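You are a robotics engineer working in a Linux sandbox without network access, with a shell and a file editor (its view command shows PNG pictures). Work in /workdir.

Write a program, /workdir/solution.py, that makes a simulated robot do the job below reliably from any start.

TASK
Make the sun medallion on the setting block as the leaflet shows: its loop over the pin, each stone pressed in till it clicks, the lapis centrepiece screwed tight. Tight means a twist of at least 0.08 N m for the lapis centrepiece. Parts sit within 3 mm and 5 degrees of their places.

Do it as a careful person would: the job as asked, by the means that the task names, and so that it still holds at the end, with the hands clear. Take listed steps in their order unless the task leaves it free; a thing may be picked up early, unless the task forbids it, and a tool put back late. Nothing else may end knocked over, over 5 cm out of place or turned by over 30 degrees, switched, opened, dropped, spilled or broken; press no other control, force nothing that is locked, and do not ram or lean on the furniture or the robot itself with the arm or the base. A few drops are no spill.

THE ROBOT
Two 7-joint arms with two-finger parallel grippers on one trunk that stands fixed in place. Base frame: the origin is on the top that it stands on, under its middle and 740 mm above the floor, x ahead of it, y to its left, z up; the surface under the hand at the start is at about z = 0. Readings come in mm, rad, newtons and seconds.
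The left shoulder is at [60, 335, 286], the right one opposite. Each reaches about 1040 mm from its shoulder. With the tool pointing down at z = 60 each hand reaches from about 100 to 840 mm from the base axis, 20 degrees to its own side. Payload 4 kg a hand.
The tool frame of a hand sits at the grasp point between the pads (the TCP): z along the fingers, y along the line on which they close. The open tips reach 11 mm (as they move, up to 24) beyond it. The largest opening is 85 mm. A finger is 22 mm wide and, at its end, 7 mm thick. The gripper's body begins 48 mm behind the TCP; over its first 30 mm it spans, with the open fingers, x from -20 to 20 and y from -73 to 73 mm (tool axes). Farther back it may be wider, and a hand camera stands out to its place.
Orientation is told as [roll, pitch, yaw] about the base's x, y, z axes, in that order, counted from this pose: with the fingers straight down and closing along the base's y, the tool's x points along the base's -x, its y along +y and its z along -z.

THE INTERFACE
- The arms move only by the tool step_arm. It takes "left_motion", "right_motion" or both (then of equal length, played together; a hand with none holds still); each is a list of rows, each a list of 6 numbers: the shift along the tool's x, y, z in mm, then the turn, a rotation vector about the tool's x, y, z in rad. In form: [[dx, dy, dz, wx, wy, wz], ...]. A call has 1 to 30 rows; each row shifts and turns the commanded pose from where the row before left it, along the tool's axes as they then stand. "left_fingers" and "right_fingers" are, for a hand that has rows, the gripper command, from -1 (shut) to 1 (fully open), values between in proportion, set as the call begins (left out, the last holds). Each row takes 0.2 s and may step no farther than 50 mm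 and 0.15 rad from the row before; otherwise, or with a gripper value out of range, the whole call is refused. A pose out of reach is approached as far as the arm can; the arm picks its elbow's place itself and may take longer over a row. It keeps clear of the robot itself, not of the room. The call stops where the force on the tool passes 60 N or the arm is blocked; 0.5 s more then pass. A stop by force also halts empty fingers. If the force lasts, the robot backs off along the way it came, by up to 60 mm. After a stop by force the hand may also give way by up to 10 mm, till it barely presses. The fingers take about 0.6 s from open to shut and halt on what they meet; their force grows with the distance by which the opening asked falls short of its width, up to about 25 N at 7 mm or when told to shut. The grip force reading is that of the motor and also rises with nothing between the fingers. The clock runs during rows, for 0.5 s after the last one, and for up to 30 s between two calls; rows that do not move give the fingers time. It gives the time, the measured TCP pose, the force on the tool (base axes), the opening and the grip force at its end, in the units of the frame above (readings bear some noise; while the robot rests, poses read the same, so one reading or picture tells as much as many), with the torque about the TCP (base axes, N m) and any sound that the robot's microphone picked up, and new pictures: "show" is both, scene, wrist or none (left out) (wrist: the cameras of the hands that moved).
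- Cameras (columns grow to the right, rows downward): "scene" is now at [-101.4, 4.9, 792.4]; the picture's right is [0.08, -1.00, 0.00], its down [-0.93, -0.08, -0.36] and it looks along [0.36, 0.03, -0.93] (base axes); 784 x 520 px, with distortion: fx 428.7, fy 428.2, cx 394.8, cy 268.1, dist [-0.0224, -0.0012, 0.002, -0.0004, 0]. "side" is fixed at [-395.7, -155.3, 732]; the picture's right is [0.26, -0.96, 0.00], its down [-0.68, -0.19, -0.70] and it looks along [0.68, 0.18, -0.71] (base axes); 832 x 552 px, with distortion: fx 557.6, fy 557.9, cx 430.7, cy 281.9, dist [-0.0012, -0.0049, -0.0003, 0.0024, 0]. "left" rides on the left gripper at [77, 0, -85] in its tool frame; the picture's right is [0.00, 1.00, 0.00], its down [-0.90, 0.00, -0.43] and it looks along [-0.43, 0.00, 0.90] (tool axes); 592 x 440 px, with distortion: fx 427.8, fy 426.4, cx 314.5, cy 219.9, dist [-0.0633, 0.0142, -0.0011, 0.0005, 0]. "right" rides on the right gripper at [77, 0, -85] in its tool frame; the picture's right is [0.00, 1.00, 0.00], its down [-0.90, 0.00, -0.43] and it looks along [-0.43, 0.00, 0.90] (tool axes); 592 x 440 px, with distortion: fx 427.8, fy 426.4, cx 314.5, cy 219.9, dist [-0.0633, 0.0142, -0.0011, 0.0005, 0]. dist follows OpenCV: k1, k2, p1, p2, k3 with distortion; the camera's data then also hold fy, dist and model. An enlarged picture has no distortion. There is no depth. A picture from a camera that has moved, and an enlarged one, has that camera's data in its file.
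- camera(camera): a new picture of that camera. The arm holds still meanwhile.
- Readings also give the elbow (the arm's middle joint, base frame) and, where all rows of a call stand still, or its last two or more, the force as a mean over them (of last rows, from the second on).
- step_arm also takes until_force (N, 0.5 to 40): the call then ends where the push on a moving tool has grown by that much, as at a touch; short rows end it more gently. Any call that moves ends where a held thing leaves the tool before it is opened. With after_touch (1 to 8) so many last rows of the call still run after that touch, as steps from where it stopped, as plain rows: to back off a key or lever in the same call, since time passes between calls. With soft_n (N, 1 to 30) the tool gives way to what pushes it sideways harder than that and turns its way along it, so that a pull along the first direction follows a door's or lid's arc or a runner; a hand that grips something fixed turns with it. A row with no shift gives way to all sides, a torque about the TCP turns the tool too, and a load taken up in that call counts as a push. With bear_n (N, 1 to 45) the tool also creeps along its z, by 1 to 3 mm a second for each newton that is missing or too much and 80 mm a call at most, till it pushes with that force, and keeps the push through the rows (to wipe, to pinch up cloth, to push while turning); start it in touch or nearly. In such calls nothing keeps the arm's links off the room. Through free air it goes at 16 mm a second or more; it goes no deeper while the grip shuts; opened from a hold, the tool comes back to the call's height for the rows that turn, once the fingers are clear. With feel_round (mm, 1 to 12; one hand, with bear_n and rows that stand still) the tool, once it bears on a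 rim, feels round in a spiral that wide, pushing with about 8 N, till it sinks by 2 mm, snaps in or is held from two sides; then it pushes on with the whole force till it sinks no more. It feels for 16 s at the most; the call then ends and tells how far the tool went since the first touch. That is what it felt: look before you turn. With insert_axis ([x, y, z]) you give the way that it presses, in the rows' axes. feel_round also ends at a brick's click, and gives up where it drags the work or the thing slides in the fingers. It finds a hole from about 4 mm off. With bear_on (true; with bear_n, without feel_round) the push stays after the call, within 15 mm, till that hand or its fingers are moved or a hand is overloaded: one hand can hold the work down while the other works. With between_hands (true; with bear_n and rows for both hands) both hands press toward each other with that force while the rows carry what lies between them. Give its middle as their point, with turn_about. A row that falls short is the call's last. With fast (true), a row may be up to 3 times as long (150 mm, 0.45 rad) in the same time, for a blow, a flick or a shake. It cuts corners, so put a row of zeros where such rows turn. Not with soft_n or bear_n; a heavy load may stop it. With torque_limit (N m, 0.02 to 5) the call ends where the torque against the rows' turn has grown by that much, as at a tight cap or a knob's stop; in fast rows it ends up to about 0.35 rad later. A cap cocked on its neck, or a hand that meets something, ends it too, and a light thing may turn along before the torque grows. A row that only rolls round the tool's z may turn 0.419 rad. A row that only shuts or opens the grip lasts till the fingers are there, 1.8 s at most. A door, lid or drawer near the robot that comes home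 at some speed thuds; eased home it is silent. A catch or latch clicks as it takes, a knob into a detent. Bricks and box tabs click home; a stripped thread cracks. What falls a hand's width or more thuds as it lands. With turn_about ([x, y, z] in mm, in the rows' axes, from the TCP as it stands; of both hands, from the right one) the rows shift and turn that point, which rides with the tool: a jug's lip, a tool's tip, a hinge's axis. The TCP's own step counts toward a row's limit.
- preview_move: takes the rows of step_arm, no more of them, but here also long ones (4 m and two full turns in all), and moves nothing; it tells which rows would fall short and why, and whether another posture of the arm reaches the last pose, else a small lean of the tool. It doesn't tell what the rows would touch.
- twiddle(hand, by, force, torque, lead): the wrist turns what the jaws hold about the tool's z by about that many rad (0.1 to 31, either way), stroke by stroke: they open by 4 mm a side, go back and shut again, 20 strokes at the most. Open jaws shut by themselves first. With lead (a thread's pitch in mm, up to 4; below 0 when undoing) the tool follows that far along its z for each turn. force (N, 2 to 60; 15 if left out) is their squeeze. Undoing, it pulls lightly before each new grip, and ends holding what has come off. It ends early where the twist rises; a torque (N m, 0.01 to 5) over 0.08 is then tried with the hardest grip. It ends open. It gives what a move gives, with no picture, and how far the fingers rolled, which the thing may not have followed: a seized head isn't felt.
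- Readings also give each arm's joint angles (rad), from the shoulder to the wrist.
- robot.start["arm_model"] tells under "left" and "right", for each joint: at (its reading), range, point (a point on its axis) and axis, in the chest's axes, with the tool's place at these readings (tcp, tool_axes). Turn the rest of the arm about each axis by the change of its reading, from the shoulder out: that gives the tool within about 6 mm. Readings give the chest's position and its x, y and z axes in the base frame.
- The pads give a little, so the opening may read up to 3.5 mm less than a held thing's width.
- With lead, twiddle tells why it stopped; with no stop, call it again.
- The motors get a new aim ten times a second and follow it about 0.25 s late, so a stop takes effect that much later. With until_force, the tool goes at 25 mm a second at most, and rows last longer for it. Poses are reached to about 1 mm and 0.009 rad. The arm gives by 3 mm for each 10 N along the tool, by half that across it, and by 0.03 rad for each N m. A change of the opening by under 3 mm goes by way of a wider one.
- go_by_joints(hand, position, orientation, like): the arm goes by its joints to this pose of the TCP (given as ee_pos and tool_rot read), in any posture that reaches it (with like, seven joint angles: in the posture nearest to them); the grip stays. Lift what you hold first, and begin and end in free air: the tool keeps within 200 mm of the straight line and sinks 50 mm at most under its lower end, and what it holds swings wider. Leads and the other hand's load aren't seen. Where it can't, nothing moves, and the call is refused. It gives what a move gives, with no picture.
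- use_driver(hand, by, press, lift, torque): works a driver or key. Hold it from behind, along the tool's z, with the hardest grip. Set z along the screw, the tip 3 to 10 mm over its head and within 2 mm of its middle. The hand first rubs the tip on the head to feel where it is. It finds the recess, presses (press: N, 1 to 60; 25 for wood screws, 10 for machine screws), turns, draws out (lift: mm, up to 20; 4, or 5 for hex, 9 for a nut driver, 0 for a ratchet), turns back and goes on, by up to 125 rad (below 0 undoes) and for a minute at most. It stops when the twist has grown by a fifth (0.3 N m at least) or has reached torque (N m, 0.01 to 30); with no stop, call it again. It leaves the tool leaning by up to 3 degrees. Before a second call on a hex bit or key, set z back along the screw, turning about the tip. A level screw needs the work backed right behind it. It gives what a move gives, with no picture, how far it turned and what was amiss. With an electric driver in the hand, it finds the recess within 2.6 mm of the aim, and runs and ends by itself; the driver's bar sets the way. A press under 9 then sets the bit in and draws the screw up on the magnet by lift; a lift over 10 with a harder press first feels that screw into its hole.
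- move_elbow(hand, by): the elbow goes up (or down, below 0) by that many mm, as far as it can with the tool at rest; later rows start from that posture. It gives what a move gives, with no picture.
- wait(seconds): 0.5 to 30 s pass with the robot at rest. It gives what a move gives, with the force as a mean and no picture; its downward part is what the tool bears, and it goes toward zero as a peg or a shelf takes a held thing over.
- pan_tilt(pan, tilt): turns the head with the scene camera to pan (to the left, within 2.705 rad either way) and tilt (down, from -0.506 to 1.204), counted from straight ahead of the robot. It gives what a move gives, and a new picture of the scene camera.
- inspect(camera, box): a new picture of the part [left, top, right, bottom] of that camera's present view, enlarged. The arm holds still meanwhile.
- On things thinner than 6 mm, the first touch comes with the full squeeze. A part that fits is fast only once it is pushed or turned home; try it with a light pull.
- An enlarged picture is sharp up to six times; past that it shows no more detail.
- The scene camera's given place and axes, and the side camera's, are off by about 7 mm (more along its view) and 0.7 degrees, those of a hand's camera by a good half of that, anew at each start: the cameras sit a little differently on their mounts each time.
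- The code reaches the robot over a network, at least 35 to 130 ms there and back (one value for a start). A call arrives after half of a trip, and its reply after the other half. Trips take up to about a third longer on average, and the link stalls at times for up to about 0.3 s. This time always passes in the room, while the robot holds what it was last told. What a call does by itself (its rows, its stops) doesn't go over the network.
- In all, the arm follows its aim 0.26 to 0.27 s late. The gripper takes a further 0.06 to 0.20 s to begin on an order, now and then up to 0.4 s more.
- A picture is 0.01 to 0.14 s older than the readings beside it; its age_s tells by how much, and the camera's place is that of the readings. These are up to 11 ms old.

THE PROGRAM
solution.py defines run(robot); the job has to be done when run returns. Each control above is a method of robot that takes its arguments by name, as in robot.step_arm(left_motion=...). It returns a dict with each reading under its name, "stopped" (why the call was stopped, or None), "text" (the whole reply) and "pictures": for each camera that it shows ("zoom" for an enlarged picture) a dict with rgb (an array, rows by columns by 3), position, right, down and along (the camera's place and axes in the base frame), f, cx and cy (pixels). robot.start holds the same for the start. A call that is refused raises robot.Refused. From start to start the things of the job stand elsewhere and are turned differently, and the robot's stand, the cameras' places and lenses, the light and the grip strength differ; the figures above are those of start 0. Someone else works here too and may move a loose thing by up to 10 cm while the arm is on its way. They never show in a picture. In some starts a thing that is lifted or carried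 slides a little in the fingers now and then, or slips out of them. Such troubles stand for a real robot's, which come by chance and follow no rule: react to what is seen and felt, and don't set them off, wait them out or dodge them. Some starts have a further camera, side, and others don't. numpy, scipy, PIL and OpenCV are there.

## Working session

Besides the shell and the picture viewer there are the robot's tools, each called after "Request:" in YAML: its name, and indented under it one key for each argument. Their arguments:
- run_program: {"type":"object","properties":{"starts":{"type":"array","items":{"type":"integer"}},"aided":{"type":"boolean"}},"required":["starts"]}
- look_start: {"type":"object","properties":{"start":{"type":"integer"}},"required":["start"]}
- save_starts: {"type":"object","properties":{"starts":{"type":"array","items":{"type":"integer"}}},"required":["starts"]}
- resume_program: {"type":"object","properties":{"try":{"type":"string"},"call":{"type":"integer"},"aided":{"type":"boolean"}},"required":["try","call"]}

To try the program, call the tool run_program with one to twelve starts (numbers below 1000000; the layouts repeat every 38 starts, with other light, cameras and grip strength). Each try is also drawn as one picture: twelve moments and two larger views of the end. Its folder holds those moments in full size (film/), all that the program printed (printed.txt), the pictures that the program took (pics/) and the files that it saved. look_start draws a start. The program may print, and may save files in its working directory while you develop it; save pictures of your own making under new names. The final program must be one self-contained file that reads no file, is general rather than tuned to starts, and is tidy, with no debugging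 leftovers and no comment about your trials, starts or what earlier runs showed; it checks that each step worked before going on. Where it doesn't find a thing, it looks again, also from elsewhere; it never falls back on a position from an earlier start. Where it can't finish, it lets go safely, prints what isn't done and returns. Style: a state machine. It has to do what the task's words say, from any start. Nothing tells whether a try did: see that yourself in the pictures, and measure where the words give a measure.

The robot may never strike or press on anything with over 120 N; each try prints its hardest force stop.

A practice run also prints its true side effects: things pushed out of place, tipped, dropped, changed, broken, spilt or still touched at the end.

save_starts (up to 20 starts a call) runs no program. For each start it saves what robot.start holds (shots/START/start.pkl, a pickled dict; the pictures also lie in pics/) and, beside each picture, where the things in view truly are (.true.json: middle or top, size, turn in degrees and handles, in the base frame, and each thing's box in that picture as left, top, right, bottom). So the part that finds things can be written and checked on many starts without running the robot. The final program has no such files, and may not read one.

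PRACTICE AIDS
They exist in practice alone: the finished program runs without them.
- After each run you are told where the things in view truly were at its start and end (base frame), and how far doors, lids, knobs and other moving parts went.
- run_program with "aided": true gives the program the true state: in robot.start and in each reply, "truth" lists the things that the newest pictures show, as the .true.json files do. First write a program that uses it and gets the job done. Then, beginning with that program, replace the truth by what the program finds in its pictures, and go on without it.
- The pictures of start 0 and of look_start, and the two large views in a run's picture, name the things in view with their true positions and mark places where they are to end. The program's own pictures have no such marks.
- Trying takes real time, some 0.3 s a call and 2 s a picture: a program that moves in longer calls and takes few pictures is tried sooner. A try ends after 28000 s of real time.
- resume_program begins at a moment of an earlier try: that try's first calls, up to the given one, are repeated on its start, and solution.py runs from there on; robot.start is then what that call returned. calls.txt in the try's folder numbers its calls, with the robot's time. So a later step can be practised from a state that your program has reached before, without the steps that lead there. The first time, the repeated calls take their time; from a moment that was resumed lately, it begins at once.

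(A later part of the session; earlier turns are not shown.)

```bash
cd /workdir/dev && cat p5_plan.py
```

```text
# ---------------------------------------------------------------------------- the room

class Part:
    """A part by its kind, the middle of its foot, its axes, and how far off that place may be."""

    def __init__(self, kind, place, doubt):
        self.kind, self.place, self.axes, self.doubt = kind, place, np.eye(3), doubt
        self.sightings = 1
        self.step = None        # the leaflet's step in which it was set
        self.examined = False   # whether it was seen from close by
        self.tipped = False     # whether it may lie otherwise than upright
        # Its width where it is gripped, its reach and height, and the fingertips' height over its foot in the grip.
        self.width, self.radius, self.top, self.tips = {
            "plate": (16.0, PLATE_REACH, STUD_TOP, 4.4), "lapis": (28.0, 14.0, 20.0, 2.8),
            "turquoise": (16.0, 8.0, 15.0, 6.8)}.get(kind, (16.0, 8.0, 15.0, 5.3))

    @property
    def middle(self):
        return self.place + self.top / 2 * self.axes[:, 2]

    @property
    def on_block(self):
        return self.middle[2] > BLOCK_TOP

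    def depth(self, axis):
        """How far it reaches down from its middle when its axis points this way."""
        return self.top / 2 if self.kind == "plate" else rest_height(self.kind, axis)

    def lay(self, middle, axis):
        """Notes a gem's pose."""
        self.axes = turn(np.arctan2(axis[1], axis[0])) @ rotation([0.0, np.arccos(np.clip(axis[2], -1, 1)), 0.0])
        self.place, self.tipped = middle - self.top / 2 * axis, axis[2] < 0.97

    def posts(self):
        """Upright cylinders (x, y, radius, bottom, top) round it."""
        x, y, z = self.middle
        if self.kind == "plate":
            return [(x, y, radius, 0, self.place[2] + top) for radius, top in ((8.5, self.top), (47, SEAT_RIM), (self.radius, SEAT_FLOOR))]
        spare = 2.5 if self.tipped else 0.5
        return [(x, y, self.radius + spare, 0, z + self.depth(-self.axes[:, 2]))]

    def balls(self):
        """Balls that cover it, in its own axes."""
        if self.kind != "plate":
            return np.array([[0, 0, self.top / 2, self.radius + 1]])
        rings = np.concatenate([r * radial(np.arange(n) * 2 * np.pi / n) for r, n in ((66, 32), (48, 16), (30, 8))])
        return np.c_[rings + 3 * UP, np.full(len(rings), 4.0)]


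def outside(*excesses):
    """The distance from a body, given by how far a point lies beyond each of its faces."""
    return np.linalg.norm(np.clip(excesses, 0, None), axis=0) + np.minimum(np.max(excesses, 0), 0)


class Room:
    """What is known to stand on the table, and how near a set of balls comes to it."""

    def __init__(self):
        self.leaflet = None
        self.block = None        # middle of its top
        self.block_turn = None   # bearing of the loop pin
        self.loose = []          # the parts that lie about
        self.outlines = []       # places where something of a gem's size showed no gem's colour
        self.plate = None        # the plate, once it lies on the block
        self.fitted = []         # the gems that are set on it

    def posts(self, leave_out):
        """Upright cylinders (x, y, radius, bottom, top) round the block and the parts, but for one of these."""
        posts = [post for part in self.loose + self.fitted if part is not leave_out for post in part.posts()]
        if self.plate is not None and self.plate is not leave_out:
            posts += self.plate.posts()[:1]
        if self.block_turn is not None:
            posts += [(*self.block[:2], BLOCK_RADIUS + 1, BLOCK_UNDERSIDE, BLOCK_TOP), (*self.block[:2], PEDESTAL_RADIUS, 0, BLOCK_TOP)]
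            posts += [(*(self.block + radius * radial(self.block_turn + bearing))[:2], 2.5, BLOCK_TOP, PIN_TOP)
                      for radius, bearing in PINS]
        elif self.block is not None:
            posts.append((*self.block[:2], 88, 0, PIN_TOP))
        return posts

    def clearance(self, balls, leave_out=None):
        """The least distance from each set of balls to the things, the leaflet and the wall behind it."""
        centres, radii = balls[..., :3], balls[..., 3]
        least, z = np.full(radii.shape, 500.0), centres[..., 2]
        for x, y, radius, bottom, top in self.posts(leave_out):
            least = np.minimum(least, outside(level_distance(centres, [x, y]) - radius, np.maximum(z - top, bottom - z)))
        if self.block_turn is not None:
            local = np.abs((centres - self.block) @ turn(self.block_turn)) - FOOT_HALF
            least = np.minimum(least, outside(local[..., 0], local[..., 1], z - FOOT_TOP))
        if self.leaflet is not None:
            local = centres - self.leaflet.foot
            back, beside = local @ self.leaflet.back, np.abs(local @ self.leaflet.side) - LEAFLET_HALF
            face = (z * LEAFLET_RUN - back * LEAFLET_TOP) / np.hypot(LEAFLET_RUN, LEAFLET_TOP)
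            card = np.maximum(np.maximum(face, beside - 6), z - LEAFLET_TOP - 6) - 4
            least = np.minimum(least, np.minimum(card, LEAFLET_DEPTH + 10 - back))
        return (least - radii).min(-1)

    def hide_in(self, view):
        """Marks the leaflet, the block and the mast in a view."""
        view.hide_balls(MAST_BALLS[:-1] + [0, 0, 0, 4])
        if self.leaflet is not None:
            view.hide(self.leaflet.corners(5))
        if self.block is not None:
            ring = radial(np.arange(24) * np.pi / 12)
            view.hide(np.r_[self.block + BLOCK_RADIUS * ring, at_height(self.block, 0) + 55 * ring])

    def take_in(self, view, middle, half, step, doubt):
        """Brings the list of loose gems up to date with what a view shows."""
        missed = [part for part in self.loose if part.kind != "plate" and not part.on_block]
        for kind, place in find_gems(view, middle, half, step):
            if self.block_turn is not None and np.abs((place - self.block) @ turn(self.block_turn))[:2].max() < FOOT_HALF + 2:
                continue
            same = [gem for gem in missed if (gem.kind == kind or gem.tipped or kind is None)
                    and level_distance(gem.middle, place) < gem.doubt + doubt + gem.radius - 3]
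            if same:
                gem = min(same, key=lambda gem: level_distance(gem.middle, place))
                missed.remove(gem)
                gem.sightings += 1
                if doubt <= gem.doubt and kind == gem.kind or level_distance(gem.middle, place) > gem.radius + doubt:
                    gem.place, gem.doubt = gem.place + place - at_height(gem.middle, 0.0), doubt
            elif kind is not None:
                self.loose.append(Part(kind, place, doubt))
            elif doubt < 5:
                self.outlines.append(place)
        for gem in missed:
            around = gem.middle + (gem.radius + 6 + gem.doubt / 2) * radial(np.arange(12) * np.pi / 6)
            if doubt <= 2 * gem.doubt and view.sees(view.project(around)).all() and np.abs(around - middle)[:, :2].max() < half:
                self.loose.remove(gem)


def ball_gap(balls, others):
    """The least distance from each set of balls to the other balls."""
    squares = (balls[..., :3] ** 2).sum(-1)[..., None] + (others[:, :3] ** 2).sum(-1) - 2 * balls[..., :3] @ others[:, :3].T
    return (np.sqrt(np.maximum(squares, 0)) - others[:, 3] - balls[..., 3:]).min((-1, -2))


def likeness(postures, others):
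    """For each posture, how many of the others are much the same but for the wrist's roll."""
    return (np.abs(postures[:, None] - np.reshape(others, (-1, 7)))[..., :6].max(-1) < 0.12).sum(1)


# ---------------------------------------------------------------------------- a hand

class Trouble(Exception):
    """A step went otherwise than planned."""


class NoWay(Trouble):
    """The arm can't get to a pose."""


class Hand:
    """One arm with its gripper and camera."""

    def __init__(self, robot, name, room):
        self.robot, self.name, self.room = robot, name, room
        self.arm = Arm(robot.start, name)
        self.other = None
        self.mount, self.calibrated = np.zeros(6), False
        self.load = np.zeros((0, 4))   # balls round what it holds, in the tool frame
        self.parked = False
        self.refused = []              # postures to which the robot found no way, in the present step
        self.in_the_way = []           # where this arm was parked when the other one found no way
        self.sounds = []               # what was heard while it moved and hasn't been dealt with
        self.read(robot.start)
        self.aim, self.aim_axes = self.place, self.axes

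    def read(self, reply):
        self.place = np.array(reply[self.name + "_ee_pos"])
        self.axes = Rotation.from_euler("xyz", reply[self.name + "_tool_rot"]).as_matrix() @ TOOL_DOWN
        self.joints = np.array(reply[self.name + "_joint angles"])
        self.force = np.array(reply[self.name + "_force"])
        self.gap = reply[self.name + "_finger_gap"]
        self.stopped = reply["stopped"]
        self.fell_short = "out of reach" in reply["text"]
        for line in reply["text"].splitlines():
            if line.startswith("heard:"):
                self.sounds += line[6:].replace(",", " ").split()

    @property
    def holding(self):
        """Whether the fingers, told to shut, have something between them."""
        return self.gap > 4

    def heard(self, sound):
        """How often a sound was heard since the last asking."""
        count = self.sounds.count(sound)
        self.sounds = [other for other in self.sounds if other != sound]
        return count

    def balls(self):
        return arm_balls(self.arm, self.joints, self.gap)

    def room_for(self, joints, gap=None, poses=None, leave_out=None, others=None):
        """The least clearance of the arm in each posture: with its load, or without at exact poses of the tool."""
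        tcp, axes, points, _ = self.arm.forward(joints)
        if poses is not None:
            tcp, axes = poses
        shape = hand_balls(self.gap if gap is None else gap)
        hand, links = placed(np.r_[shape, self.load] if poses is None else shape, tcp, axes), self.arm.link_balls(points)
        whole = np.concatenate([hand, links], 1)
        fixed = np.r_[MAST_BALLS, self.other.arm.column_balls() if others is None else others]
        above_table = hand[:, 16:len(shape), 2] - shape[16:, 3]
        beside_shelves = 610 - np.abs(links[:, :6, 1]) - links[:, :6, 3]
        return np.min([self.room.clearance(whole, leave_out), ball_gap(whole, fixed) - 4,
                       ball_gap(hand, self.arm.column_balls()) - 4, above_table.min(1), beside_shelves.min(1)], 0)

    def try_poses(self, places, axes, lifts, gap=None, leave_out=None, from_above=False):
        """Rates tool poses that are approached along the tool's z, or from above, from these distances, farthest first.

        Gives the postures at the first distance and the least clearance on the way; that is -inf if out of reach.
        """
        places, axes = np.atleast_2d(places), np.reshape(axes, (-1, 3, 3))
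        back = np.tile(UP, (len(axes), 1)) if from_above else -axes[:, :, 2]
        first, good = self.arm.reach(places + lifts[0] * back, axes)
        good &= likeness(first, self.refused) < 2
        joints, least = first.copy(), np.full(len(places), 500.0)
        for lift in lifts:
            good &= self.arm.slack(joints) > 0.1
            if not good.any():
                break
            poses = places[good] + lift * back[good], axes[good]
            joints[good], reached = self.arm.follow(joints[good], *poses)
            room = self.room_for(joints[good], gap, poses, leave_out)
            least[good] = np.minimum(least[good], np.where(reached, room, -np.inf))
        good &= (self.arm.slack(joints) > 0.1) & (joints[:, 3] > 0.3)
        return first, np.where(good, least, -np.inf)

    def sight(self, part, places, axes):
        """How far the camera's line of sight to a part stays from what could hide it, for each tool pose."""
        ends, parts = places + axes @ CAMERA_AT, np.linspace(0.12, 1, 14)[:, None]
        line = (part.middle - 4 * UP) * (1 - parts) + ends[:, None] * parts
        line = np.concatenate([line, np.zeros((*line.shape[:2], 1))], 2)
        return np.minimum(self.room.clearance(line, part), ball_gap(line, MAST_BALLS))

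    def effort(self, joints):
        """A cost for going to these postures and working there."""
        return (np.abs(joints - self.joints).max(-1) + 4 * np.clip(0.45 - self.arm.slack(joints), 0, None)
                + np.abs(joints[..., 2] * np.sin(joints[..., 1])) + np.abs(joints[..., 4]))

    def postures_round(self, headings, out, height):
        """Postures with the tool upright, at these headings and this distance from the shoulder."""
        places = at_height(self.arm.shoulder, height) + out * radial(headings)
        return self.arm.reach(places, np.array([tool_axes(h + np.pi) for h in headings]))[0]

    def rests(self):
        """Folded postures over the arm's own base, the usual one first, and postures with the hand behind the base."""
        folded = self.postures_round(-self.arm.side * np.array([0.25, 0.9, -0.5, 1.5, -1.2, 2.2, -2.0, 2.8]), 130, 440)
        return np.r_[folded, self.postures_round(-self.arm.side * np.array([2.7, -2.7, -2.3]), 240, 440)]

    def between(self, a, b):
        return np.linspace(a, b, int(np.abs((b - a) * [2, 2, 1, 2, 1, 1, 0.5]).max() / 0.05) + 3)

    def route(self, goal, others=None):
        """Postures that lead to the goal through free air, each joined to the last by a straight run of the joints."""
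        ends = np.array([self.joints, goal])
        need = min(14.0, self.room_for(ends, others=others).min() - 2.5)

        def free(a, b):
            way = self.between(a, b)
            tcp = self.arm.forward(way)[0]
            return tcp[:, 2].min() > min(tcp[0, 2], tcp[-1, 2]) - 25 and self.room_for(way, others=others).min() > need

        if free(*ends):
            return [goal]
        tcp, axes, _, _ = self.arm.forward(ends)
        stops = [self.arm.follow(ends, tcp + shift, axes)[0] for shift in (60 * UP, 150 * UP, 260 * UP, -70 * axes[:, :, 2])]
        headings = -self.arm.side * np.linspace(-0.6, 2.9, 11)
        stops += [self.postures_round(headings, *shape) for shape in ((130, 440), (210, 260), (300, 180), (380, 330))]
        stops = np.concatenate(stops)
        stops = np.concatenate([np.c_[stops[:, :6], np.full(len(stops), roll)] for roll in ends[:, 6]])
        stops = stops[(self.arm.slack(stops) > 0.05) & (self.room_for(stops, others=others) > need + 4)]
        nodes = np.r_[ends, stops]
        costs = np.abs(nodes[:, None] - nodes).max(-1) + 0.3 * np.abs(nodes[:, None] - nodes)[..., :6].sum(-1) + 0.4
        checked = set()
        for _ in range(400):
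            before = dijkstra(costs, indices=1, return_predecessors=True)[1]
            if before[0] < 0:
                break
            path = [0]
            while path[-1] != 1:
                path.append(before[path[-1]])
            for a, b in zip(path, path[1:]):
                if (a, b) not in checked and not free(nodes[a], nodes[b]):
                    costs[a, b] = costs[b, a] = np.inf
                    break
                checked.add((a, b))
            else:
                return list(nodes[path[1:]])
        raise NoWay(f"the {self.name} arm finds no free way")

    def run_joints(self, joints, pose=None, halving=True):
        """Goes to a posture, or to the exact pose that it stands for; where that is refused, by way of one between."""
        place, axes = pose or [part[0] for part in self.arm.forward(joints)[:2]]
        angles = Rotation.from_matrix(axes @ TOOL_DOWN).as_euler("xyz")
        try:
            self.read(self.robot.go_by_joints(hand=self.name, position=place.tolist(), orientation=angles.tolist(),
                                              like=joints.tolist()))
        except self.robot.Refused as refusal:
            if not halving or np.abs(joints - self.joints).max() < 0.4:
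                raise NoWay(f"the {self.name} arm can't go there: {refusal}")
            self.run_joints((self.joints + joints) / 2, None, False)
            self.run_joints(joints, pose, False)
            return
        self.aim, self.aim_axes = (self.place, self.axes) if self.stopped else (place, axes)
        if self.stopped:
            raise Trouble(f"the {self.name} arm was stopped: {self.stopped}")

    def park(self, clear_of=None):
        """Folds the arm away; with clear_of (balls), into a posture that leaves those free."""
        def gap(joints):
            if clear_of is None:
                return 45.0
            balls = arm_balls(self.arm, joints, self.gap)[9:]
            return min(45.0, ball_gap(balls, clear_of), ball_gap(balls[:6], clear_of) - 15)

        now = gap(self.joints) if self.parked else -np.inf
        if now > 25:
            return
        rests = self.rests()
        rests[:, 6] = np.clip(self.joints[6], -2.0, 2.0)
        rests = rests[self.room_for(rests, others=self.other.balls()) > 10]
        worth = np.array([gap(rest) for rest in rests]) - 40 * likeness(rests, self.in_the_way)
        now -= 40 * likeness(self.joints[None], self.in_the_way)[0]
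        for best in np.argsort(-worth, kind="stable")[:3]:
            if worth[best] < now + 3:
                break
            try:
                for joints in self.route(rests[best], self.other.balls()):
                    self.parked = False
                    self.run_joints(joints)
            except NoWay:
                continue
            self.parked = True
            return
        if not self.parked:
            raise NoWay(f"the {self.name} arm can't be folded away")

    def travel(self, place, axes, joints, reach_on=0.0):
        """Goes through free air to a pose, with the other arm out of the way, also of a further approach."""
        try:
            self.other.park()
            way = self.route(joints)
            last = self.arm.follow(joints, place + reach_on * axes[:, 2], axes)[0][0]
            swept = np.concatenate([np.linspace(a, b, 5) for a, b in zip([self.joints] + way, way + [last])])
            self.other.park(np.concatenate([arm_balls(self.arm, posture, self.gap)[9:] for posture in swept]))
            self.parked = False
            for stop in way[:-1]:
                self.run_joints(stop)
            self.run_joints(joints, (place, axes))
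        except NoWay:
            self.refused.append(joints)
            self.other.in_the_way.append(self.other.joints)
            raise

    def rows_to(self, place, axes, step):
        spin = Rotation.from_matrix(self.aim_axes.T @ axes).as_rotvec()
        count = min(28, int(max(np.linalg.norm(place - self.aim) / step, np.linalg.norm(spin) / 0.08)) + 1)
        return [[*((self.aim_axes @ rotation(spin * i / count)).T @ (place - self.aim) / count).tolist(),
                 *(spin / count).tolist()] for i in range(count)]

    def step(self, rows, gap=None, **options):
        if gap is not None:
            options[self.name + "_fingers"] = float(np.clip(2 * gap / FULL_GAP - 1, -1, 1))
        self.read(self.robot.step_arm(**{self.name + "_motion": rows}, **options))

    def move(self, place, axes=None, step=20.0, rest=0, **options):
        """Goes straight to a pose; tells whether it got there without being stopped."""
        axes = self.aim_axes if axes is None else axes
        way = place - self.aim
        self.step(self.rows_to(place, axes, step) + [[0.0] * 6] * rest, **options)
        if self.stopped and "row's line" in self.stopped:
            self.aim, self.aim_axes = self.aim + way * ((self.place - self.aim) @ way) / (way @ way + 1e-9), axes
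        elif self.stopped or self.fell_short:
            self.aim, self.aim_axes = self.place, self.axes
            return False
        else:
            self.aim, self.aim_axes = place, axes
        return not self.stopped

    def go(self, place, axes=None, **options):
        """Like move, but through free air, where nothing should stop it."""
        if not self.move(place, axes, **options):
            raise Trouble(f"the {self.name} hand didn't get there: {self.stopped or 'it fell short'}")

    def lower(self, place, force):
        """Goes slowly toward a place, till it pushes with this force; tells whether it touched."""
        self.move(place, step=2.0, until_force=force)
        return bool(self.stopped)

    def settle(self):
        self.step([[0.0] * 6])

    def set_gap(self, gap):
        """Opens or shuts the fingers and waits for them."""
        self.step([[0.0] * 6] * 6, gap)

    def look(self, at=None, radius=None):
        """A picture from the hand's camera, with the fingers masked; with at and radius, enlarged round that point."""
        if at is None:
            picture = self.robot.camera(camera=self.name)["pictures"][self.name]
        else:
            picture = self.robot.inspect(camera=self.name, box=self.box_round(at, radius))["pictures"]["zoom"]
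        view = View(picture, self.mount)
        for hull in finger_hulls(self.gap, 1.0 if self.calibrated else 6.0):
            view.hide(self.place + hull @ self.axes.T)
        return view

    def camera_for(self, place, axes):
        """The view, without its picture, that the camera would have with the tool at this pose."""
        picture = self.robot.start["pictures"][self.name]
        turned = axes @ CAMERA_AXES
        return View(dict(picture, position=place + axes @ CAMERA_AT, right=turned[:, 0], down=turned[:, 1],
                         along=turned[:, 2]), self.mount)

    def box_round(self, at, radius):
        view = self.camera_for(self.place, self.axes)
        size = np.array(view.rgb.shape[1::-1], float)
        half = size / size[1] * min(radius * view.focal[0] / np.linalg.norm(at - view.origin), size[1] / 2)
        middle = np.clip(view.project(at), half, size - half)
        return [int(round(edge)) for edge in np.r_[middle - half, middle + half]]
```

```bash
cd /workdir/dev && sed -n 1,400p p6_job.py
```

```text
# ---------------------------------------------------------------------------- the job

class Hopeless(Exception):
    """The job can't be finished."""


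class Grip:
    """A hand's pose for gripping a part, the opening on the way there, and the way back from it."""

    def __init__(self, hand, place, axes, joints, gap, back):
        self.hand, self.place, self.axes, self.joints, self.gap, self.back = hand, place, axes, joints, gap, back


# Kinds of grip in the order of preference: the tool's lean, how far the part sits from the middle of the pads,
# by how much the fingers open wider than the part, and the clearance that the arm needs.
GRIP_STYLES = ((0.0, 0, 11, 4.0), (0.0, 6, 10, 3.0), (0.0, 6, 6, 1.5), (0.2, 0, 10, 3.0), (0.2, 6, 8, 2.0),
               (0.35, 0, 10, 3.0), (0.35, 6, 8, 2.0), (0.5, 5, 8, 2.0), (0.62, 5, 6, 0.5))
LEAST_ROOM = -2.0     # the clearance at which a grip is still tried, gently, where there is no better one
MOST_LEAN = (-0.6, 1.15)   # how far the tool can lean near the table, with its camera down and up

YAWS = np.arange(24) * np.pi / 12
HOVER = 80.0          # distance from which a grip is approached
HEAD_DOUBT = 25.0     # how far off a place seen from the head may be
GEM_FIT = 0.35        # the least fit at which a gem is taken to be there
TABLE_MIDDLE, TABLE_HALF = np.array([220.0, 0.0, 0.0]), 540.0

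# Where a hand looks at the block from: its roll, its height and how far it stands aside.
STANDS = ((2.1, 135, 25), (0.7, 195, -45), (-0.7, 130, -25), (-2.1, 185, 45))


class Job:
    """The state machine: each state is a method that does its step and returns the next state."""

    def __init__(self, robot):
        self.robot, self.room = robot, Room()
        self.hands = [Hand(robot, name, self.room) for name in ("left", "right")]
        self.hands[0].other, self.hands[1].other = self.hands[::-1]
        self.hand = self.hands[0]          # the hand at work
        self.steps = [("plate", None), *SEATS, ("lapis", None)]
        self.part, self.grip = None, None  # the loose part that is being fetched, and how
        self.held = None                   # the part in the hand, with its pose in the tool frame
        self.last_seen = None              # where a part that went missing last was
        self.dropped_at = None             # where a part last left the fingers
        self.head_shift = np.zeros(3)      # correction of the head camera's place
        self.phantoms = []                 # what was taken for a part and a closer look didn't confirm
        self.unseen = np.zeros((0, 3))     # spots of the table that the present search hasn't seen
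        self.unclicked = 0                 # how many of the stones in their cups aren't fast
        self.turned = 0.0                  # how far the lapis has been turned on the stud
        self.setbacks, self.grasps = 0, 0  # in the present step

    @property
    def kind(self):
        return self.steps[0][0]

    def work(self):
        state = self.survey
        while state is not None:
            try:
                state = state()
            except (Trouble, self.robot.Refused) as trouble:
                print(f"Setback: {trouble}")
                self.setbacks += 1
                state = self.recover if self.setbacks <= 12 else self.give_up
            except Hopeless as reason:
                print(f"Stopping: {reason}")
                state = self.give_up

    # ------------------------------------------------------------------------ looking

    def head_view(self, picture):
        view = View(dict(picture, position=np.array(picture["position"]) + self.head_shift))
        self.room.hide_in(view)
        for hand in self.hands:
            view.hide_balls(hand.balls() + [0, 0, 0, 6])
        return view

    def take_in(self, view, middle, half, step, doubt):
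        """Notes the gems that a view shows and the spots of the table that it covers."""
        self.room.take_in(view, middle, half, step, doubt)
        if doubt >= HEAD_DOUBT:
            self.room.loose = [part for part in self.room.loose if part.doubt < HEAD_DOUBT or not any(
                part.kind == kind and level_distance(part.place, place) < 12 for kind, place in self.phantoms)]
        covered = np.abs(self.unseen - middle)[:, :2].max(1) < half - 15
        for shift in 11 * radial(np.arange(4) * np.pi / 2):
            covered &= view.sees(view.project(self.unseen + shift))
        self.unseen = self.unseen[~covered]

    def note_plate(self, view, middle, half, doubt):
        """Looks for the loose plate in a view, on the table or on the block; gives it, or None."""
        found = find_plate(view, middle, half)
        if found is None:
            return None
        place, bearing, margin = found
        plate = next((part for part in self.room.loose if part.kind == "plate"), None)
        if plate is None:
            plate = Part("plate", place, doubt)
            self.room.loose.append(plate)
        plate.place, plate.axes, plate.doubt = place, turn(bearing), max(doubt, 10.0)
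        if doubt < HEAD_DOUBT and margin > 0.015:
            place, axes, fit = fit_plate(view, place, plate.axes, False)
            if fit > 0.5:
                plate.place, plate.axes, plate.doubt = place, axes, 1.0
        return plate

    def look_round(self, hand, middle, half):
        """Takes a picture with a hand's camera and notes the parts that it shows."""
        view = hand.look()
        self.room.hide_in(view)
        self.take_in(view, middle, half, 1.0, 4.0)
        if self.kind == "plate":
            self.note_plate(view, middle, half, 4.0)
        return view

    def look_from_head(self, tiles):
        """Looks the table over with the head camera, in so many enlarged tiles each way."""
        for hand in self.hands:
            hand.park()
        picture = self.robot.pan_tilt(pan=0.0, tilt=1.204)["pictures"]["scene"]
        view = self.head_view(picture)
        if self.kind == "plate":
            self.note_plate(view, TABLE_MIDDLE, TABLE_HALF, HEAD_DOUBT)
        size = np.array(picture["rgb"].shape[1::-1])
        for corner in np.ndindex(tiles, tiles):
            if tiles > 1:
                box = np.r_[np.multiply(corner, 0.45), np.multiply(corner, 0.45) + 0.55] * np.tile(size, 2)
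                view = self.head_view(self.robot.inspect(camera="scene", box=np.int32(box).tolist())["pictures"]["zoom"])
            self.take_in(view, TABLE_MIDDLE, TABLE_HALF, 1.5, HEAD_DOUBT)

    def peer_at(self, spot):
        """Looks at a spot of the table with whichever hand's camera best sees it; tells whether one could."""
        axes = np.array([tool_axes(yaw, lean) for lean in (0.0, 0.45, -0.45) for yaw in YAWS[::2]])
        places = spot - axes @ (CAMERA_AT + 270 * CAMERA_AXES[:, 2] + [25, 0, 0])
        options = []
        for hand in self.hands:
            joints, room = hand.try_poses(places, axes, [0])
            sight = hand.sight(Part("lapis", spot, 0.0), places, axes)
            worth = np.minimum(sight, 20) / 4 - hand.effort(joints) - 3 * np.abs(axes[:, 2, 0]) - 2 * hand.parked
            options += [(worth[i], hand, i, joints[i]) for i in np.flatnonzero((room > 15) & (sight > -2))]
        for _, hand, i, joints in sorted(options, key=lambda option: -option[0])[:4]:
            try:
                hand.travel(places[i], axes[i], joints)
            except NoWay:
                continue
            self.hand = hand
            self.look_round(hand, spot, 200)
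            return True
        return False

    def look_at_block(self, centre, roll, height, aside):
        """A picture of the block from one side with the hand at work; None if it can't get there."""
        hand = self.hand
        axes = tool_axes(np.arctan2(*(hand.arm.shoulder - centre)[1::-1]) + roll + 0.1 * self.setbacks)
        places = at_height(centre, height) + np.outer([1, 0.5, 0], axes @ [0.4 * (height - 135), aside, 0])
        joints, clear = hand.try_poses(places, np.array([axes] * 3), [0])
        if clear.max() < 15:
            return None
        best = np.argmax(clear >= 15)
        hand.travel(places[best], axes, joints[best])
        hand.settle()
        return hand.look()

    # ------------------------------------------------------------------------ getting ready

    def survey(self):
        """Finds the leaflet and the block, folds the arms away and looks the table over."""
        room, picture = self.room, self.robot.start["pictures"]["scene"]
        for pan in (None, 0.0, -0.5, 0.5):
            if pan is not None:
                picture = self.robot.pan_tilt(pan=pan, tilt=1.1)["pictures"]["scene"]
            view = self.head_view(picture)
            room.leaflet = room.leaflet or find_leaflet(view)
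            if room.block is None:
                room.block = find_block(view, np.array([300.0, 0.0]), 420)
            if room.leaflet is not None:
                for hand in self.hands[::-1]:
                    hand.park()
                if room.block is not None:
                    self.look_from_head(1)
                    return self.calibrate
        raise Hopeless("the leaflet and the setting block weren't found")

    def calibrate(self):
        """Measures the block, its pins and a hand camera's mounting error, from four sides; one hand at a time."""
        room = self.room
        plates = [part.place for part in room.loose if part.kind == "plate"] or [room.block]
        self.hand = hand = max((hand for hand in self.hands if not hand.calibrated),
                               key=lambda hand: level_distance(hand.arm.shoulder, plates[0]))
        centre, views = room.block, []
        for stand in STANDS if hand.joints[6] < 0 else STANDS[::-1]:
            view = self.look_at_block(centre, *stand)
            if view is None:
                continue
            views.append(view)
            if len(views) == 1 and room.block_turn is None:
                centre = find_block(views[0], centre, 150)
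                if centre is None:
                    raise Trouble(f"the {hand.name} camera doesn't show the block")
        if len(views) < 3:
            raise Trouble(f"the {hand.name} hand can't look at the block from enough sides")
        mount, centre, fit = fit_mount(views, centre)
        bearing, clearness = find_pins(views, centre)
        if fit < 0.5 or clearness < 1.2:
            raise Trouble(f"the {hand.name} camera doesn't show the block clearly")
        hand.mount, hand.calibrated = mount, True
        if room.block_turn is None:
            self.head_shift = centre - room.block
            for part in room.loose:
                part.place = part.place + self.head_shift
            room.leaflet.foot += self.head_shift
        room.block, room.block_turn = centre, bearing
        for view in views:
            room.hide_in(view)
            self.take_in(view, centre, 230, 1.2, 4.0)
        if not hand.other.calibrated:
            return self.calibrate
        self.setbacks = 0
        return self.find

    # ------------------------------------------------------------------------ fetching a part

    def candidates(self):
        """The loose parts that would do for the present step: one on the block, else the surest and handiest first."""
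        parts = [part for part in self.room.loose if part.kind == self.kind]
        return sorted(parts, key=lambda part: level_distance(part.place, self.hand.arm.shoulder) - 5000 * part.on_block
                      + 0.5 * level_distance(part.place, self.room.block) + 600 * (part.sightings < 2 and part.doubt > 5))

    def has_candidate(self, guess):
        """Whether a part for the present step is known; with guess, also something that may be one with its metal side up."""
        room = self.room
        if self.candidates() or not guess or self.kind == "plate":
            return bool(self.candidates())
        places = room.outlines + [part.place for part in room.loose if part.kind == "howlite" and not part.examined]
        places = [place for place in places if not any(kind is None and level_distance(place, spot) < 10 for kind, spot in self.phantoms)]
        if places:
            place = min(places, key=lambda place: level_distance(place, room.block if self.dropped_at is None else self.dropped_at))
            self.phantoms.append((None, place))
            room.loose = [part for part in room.loose if part.kind != "howlite" or level_distance(part.place, place) > 15]
            room.loose.append(Part(self.kind, place, 6.0))
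            room.loose[-1].tipped = True
        return bool(places)

    def table_spots(self):
        x, y = np.meshgrid(np.arange(-180.0, 640, 20), np.arange(-500.0, 501, 20))
        spots = np.c_[x.ravel(), y.ravel(), np.full(x.size, 8.0)]
        balls = np.c_[spots, np.zeros(len(spots))][:, None]
        fixed = np.concatenate([MAST_BALLS] + [hand.arm.column_balls() for hand in self.hands])
        return spots[(self.room.clearance(balls) > 4) & (ball_gap(balls, fixed) > 4)]

    def find(self):
        """Makes sure that a part for the present step is known, searching ever more widely."""
        dropped = self.dropped_at is not None
        if self.last_seen is not None:
            spot, self.last_seen = self.last_seen, None
            if dropped and level_distance(spot, self.room.block) < BLOCK_RADIUS + 60 and self.search_block():
                return self.take_stray
            self.peer_at(at_height(spot, 0.0))
        if self.has_candidate(False):
            return self.approach
        self.unseen = self.table_spots()
        self.look_from_head(2)
        for guess in (dropped, True):
            for _ in range(14):
                if self.has_candidate(guess):
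                    return self.approach
                if not len(self.unseen):
                    break
                crowd = (level_distance(self.unseen[:, None], self.unseen) < 90).sum(1)
                spot = self.unseen[np.argmax(np.sqrt(crowd) * np.exp(-level_distance(self.unseen, self.room.block) / 200))]
                radius = 15 if self.peer_at(at_height(spot, 0.0)) else 60
                self.unseen = self.unseen[level_distance(self.unseen, spot) > radius]
            if self.search_block():
                return self.take_stray
            self.unseen = self.table_spots()
        raise Hopeless(f"no {self.kind} was found")

    def search_block(self):
        """Looks for a part that fell onto the block; tells whether there is one."""
        return False

    def take_stray(self):
        """Deals with a part that fell onto the block: it is pressed home if it fell into its cup, else fetched."""
        part = self.candidates()[0]
        if part.kind not in ("plate", "lapis") and not part.tipped and np.linalg.norm(part.place - self.target()[0]) < 3.5:
            self.room.loose.remove(part)
            return self.stone_set(part, False)
        return self.approach

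    def target(self):
        """Where the foot of the present step's part is to end, and its axes there."""
        plate = self.room.plate
        if self.kind == "plate":
            return self.room.block, turn(self.room.block_turn)
        if self.kind == "lapis":
            return plate.place + HUB_TOP * UP, plate.axes
        return plate.place + SEAT_CIRCLE * plate.axes @ radial(np.radians(self.steps[0][1])) + SEAT_FLOOR * UP, plate.axes

    def grip_places(self, part, middle, axes, shifts):
        """The TCP's places for gripping a part whose middle is there, so far along the pads, with these tool axes."""
        bottom = middle[2] - part.depth(part.axes[:, 2])
        floor = bottom + SEAT_FLOOR * (part.kind == "plate")
        if part.on_block and self.room.plate is not None:
            among_cups = level_distance(middle, self.room.block) < PLATE_RADIUS + 14
            floor = max(floor, BLOCK_TOP + (SEAT_RIM if among_cups else SEAT_FLOOR))
        slope = axes[:, 2, 0]
        tips = np.maximum(0 if part.tipped else bottom + part.tips, floor + 1.4 + 11 * np.abs(slope) + shifts * slope)
        return at_height(middle, 0.0) + np.outer(tips, UP) - tip_reach(part.width) * axes[:, :, 2] - shifts[:, None] * axes[:, :, 0]

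    def ways_to_grip(self, part):
        """Yields sets of grips (yaw, lean, shift), each with its spare opening and needed clearance, the best set first."""
        x, y, z = part.axes[:, 2]
        yaws = YAWS if abs(z) > 0.97 else np.arctan2(y, x) + np.array([np.pi, 0.0, -np.pi / 2, np.pi / 2])[:2 if abs(z) > 0.3 else 4]
        if part.tipped:
            # With its crown toward the camera and near the pads' far edge, leaning the tool will stand it up.
            for lean, spare, need in ((-0.15, 11, 4.0), (0.0, 8, 2.0)):
                yield [(yaw, lean, -4) for yaw in (yaws if abs(z) > 0.97 else yaws[:1])], spare, need
        for lean, shift, spare, need in GRIP_STYLES:
            finer = np.r_[yaws, yaws + np.pi / 24] if lean and len(yaws) > 4 else yaws
            if not (part.kind == "plate" and shift):
                yield [(yaw, side, end) for side in {lean, -lean} for end in {shift, -shift} for yaw in finer], spare, need

    def choose_grip(self, part):
        """The best way to grip a part: upright where there is room, else leaning; None if there is none."""
        flat = part.kind == "plate"
        goal, goal_axes = self.target()
        sets_it = [flat or self.ways_to_set(hand, [0, 0, tip_reach(part.width) + part.tips])[3].max() > LEAST_ROOM
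                   for hand in self.hands]
        tight = [(LEAST_ROOM, None)]
        for ways, spare, need in self.ways_to_grip(part):
            axes, shifts = np.array([tool_axes(*way[:2]) for way in ways]), np.array(ways)[:, 2]
            places, gap, options = self.grip_places(part, part.middle, axes, shifts), part.width + spare, []
            back = np.tile(UP, (len(axes), 1)) if flat else -axes[:, :, 2]
            low = places[:, 2] + 24 * axes[:, 2, 2] + shifts * axes[:, 2, 0] < part.middle[2] + (-0.5 if part.tipped else 2.0)
            for hand, handy in zip(self.hands, sets_it):
                joints, room = hand.try_poses(places, axes, [HOVER, 50, 25, 0], gap, part, flat)
                sight = np.minimum(*[hand.sight(part, places + lift * back, axes) for lift in (HOVER, 24)])
                stays = np.abs(axes - hand.aim_axes).max((1, 2)) < 0.02
                worth = (np.minimum(room, 9) / 3 + np.minimum(sight, 12) / 4 - hand.effort(joints)
                         - 2.5 * hand.parked + 1.5 * stays + 8 * handy)
                if flat and part.doubt < 5:
                    carried = goal_axes @ part.axes.T @ axes
                    ends, end_room = hand.try_poses(self.grip_places(part, goal + part.top / 2 * UP, carried, shifts), carried,
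                                                    [30, 0], gap, part, True)
                    worth += (axes[:, :, 0] @ part.axes[:, 0]) / 2 - 4 * np.clip(0.45 - hand.arm.slack(ends), 0, None)
                    room = np.minimum(room, end_room)
                for i in np.flatnonzero((room > LEAST_ROOM) & (sight > 0) & low):
                    grip = Grip(hand, places[i], axes[i], joints[i], gap, back[i])
                    if room[i] > need:
                        options.append((worth[i], grip))
                    tight.append((room[i] + 0.7 * stays[i], grip))
            if options:
                return max(options, key=lambda option: option[0])[1]
        return max(tight, key=lambda option: option[0])[1]

    def forget(self, part):
        if part.doubt >= HEAD_DOUBT:
            self.phantoms.append((part.kind, part.place))
        if part in self.room.loose:
            self.room.loose.remove(part)

    def approach(self):
        """Brings a hand over the part and looks, till the part lies where the hand is aimed."""
        part = self.candidates()[0]
        for _ in range(5):
            grip, before, sightings = self.choose_grip(part), part.middle, part.sightings
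            if grip is None:
                if part.doubt > 5 and self.peer_at(part.place) and part.doubt < 5 and part in self.room.loose:
                    continue
                self.forget(part)
                if part.doubt < 5:
                    raise Trouble(f"there is no room to grip the {part.kind}")
                return self.find
            self.hand = hand = grip.hand
            if abs(hand.gap - grip.gap) > 8:
                hand.set_gap(grip.gap)
            hand.travel(grip.place + HOVER * grip.back, grip.axes, grip.joints, HOVER)
            if not part.on_block:
                part.doubt = max(part.doubt, 4.0)
                self.look_round(hand, part.middle, 130)
                if not (part.doubt < 2 if part.kind == "plate" else part.sightings > sightings):
                    self.forget(part)
                    self.last_seen = before
                    return self.find
            again = self.choose_grip(part)
            if again and again.hand is hand and np.allclose(again.axes, grip.axes) and level_distance(part.middle, before) < 20:
                self.part, self.grip = part, again
                return self.grasp
        raise Trouble(f"the {part.kind} gives no steady aim")

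    def examine(self, part):
        """Measures a part from close by; tells whether it is there."""
        if part.kind == "plate":
            place, axes, fit = fit_plate(self.hand.look(), part.place, part.axes, part.on_block)
            if fit > 0.4:
                part.place, part.axes = place, axes
            return fit > 0.4
        view = self.hand.look(part.middle, part.radius + 16)
        if part.on_block:
            axis, kind = part.axes[:, 2], part.kind
            middle, fit = fit_gem(view, kind, part.middle, (4.0, 4.0), axis=axis)
        else:
```

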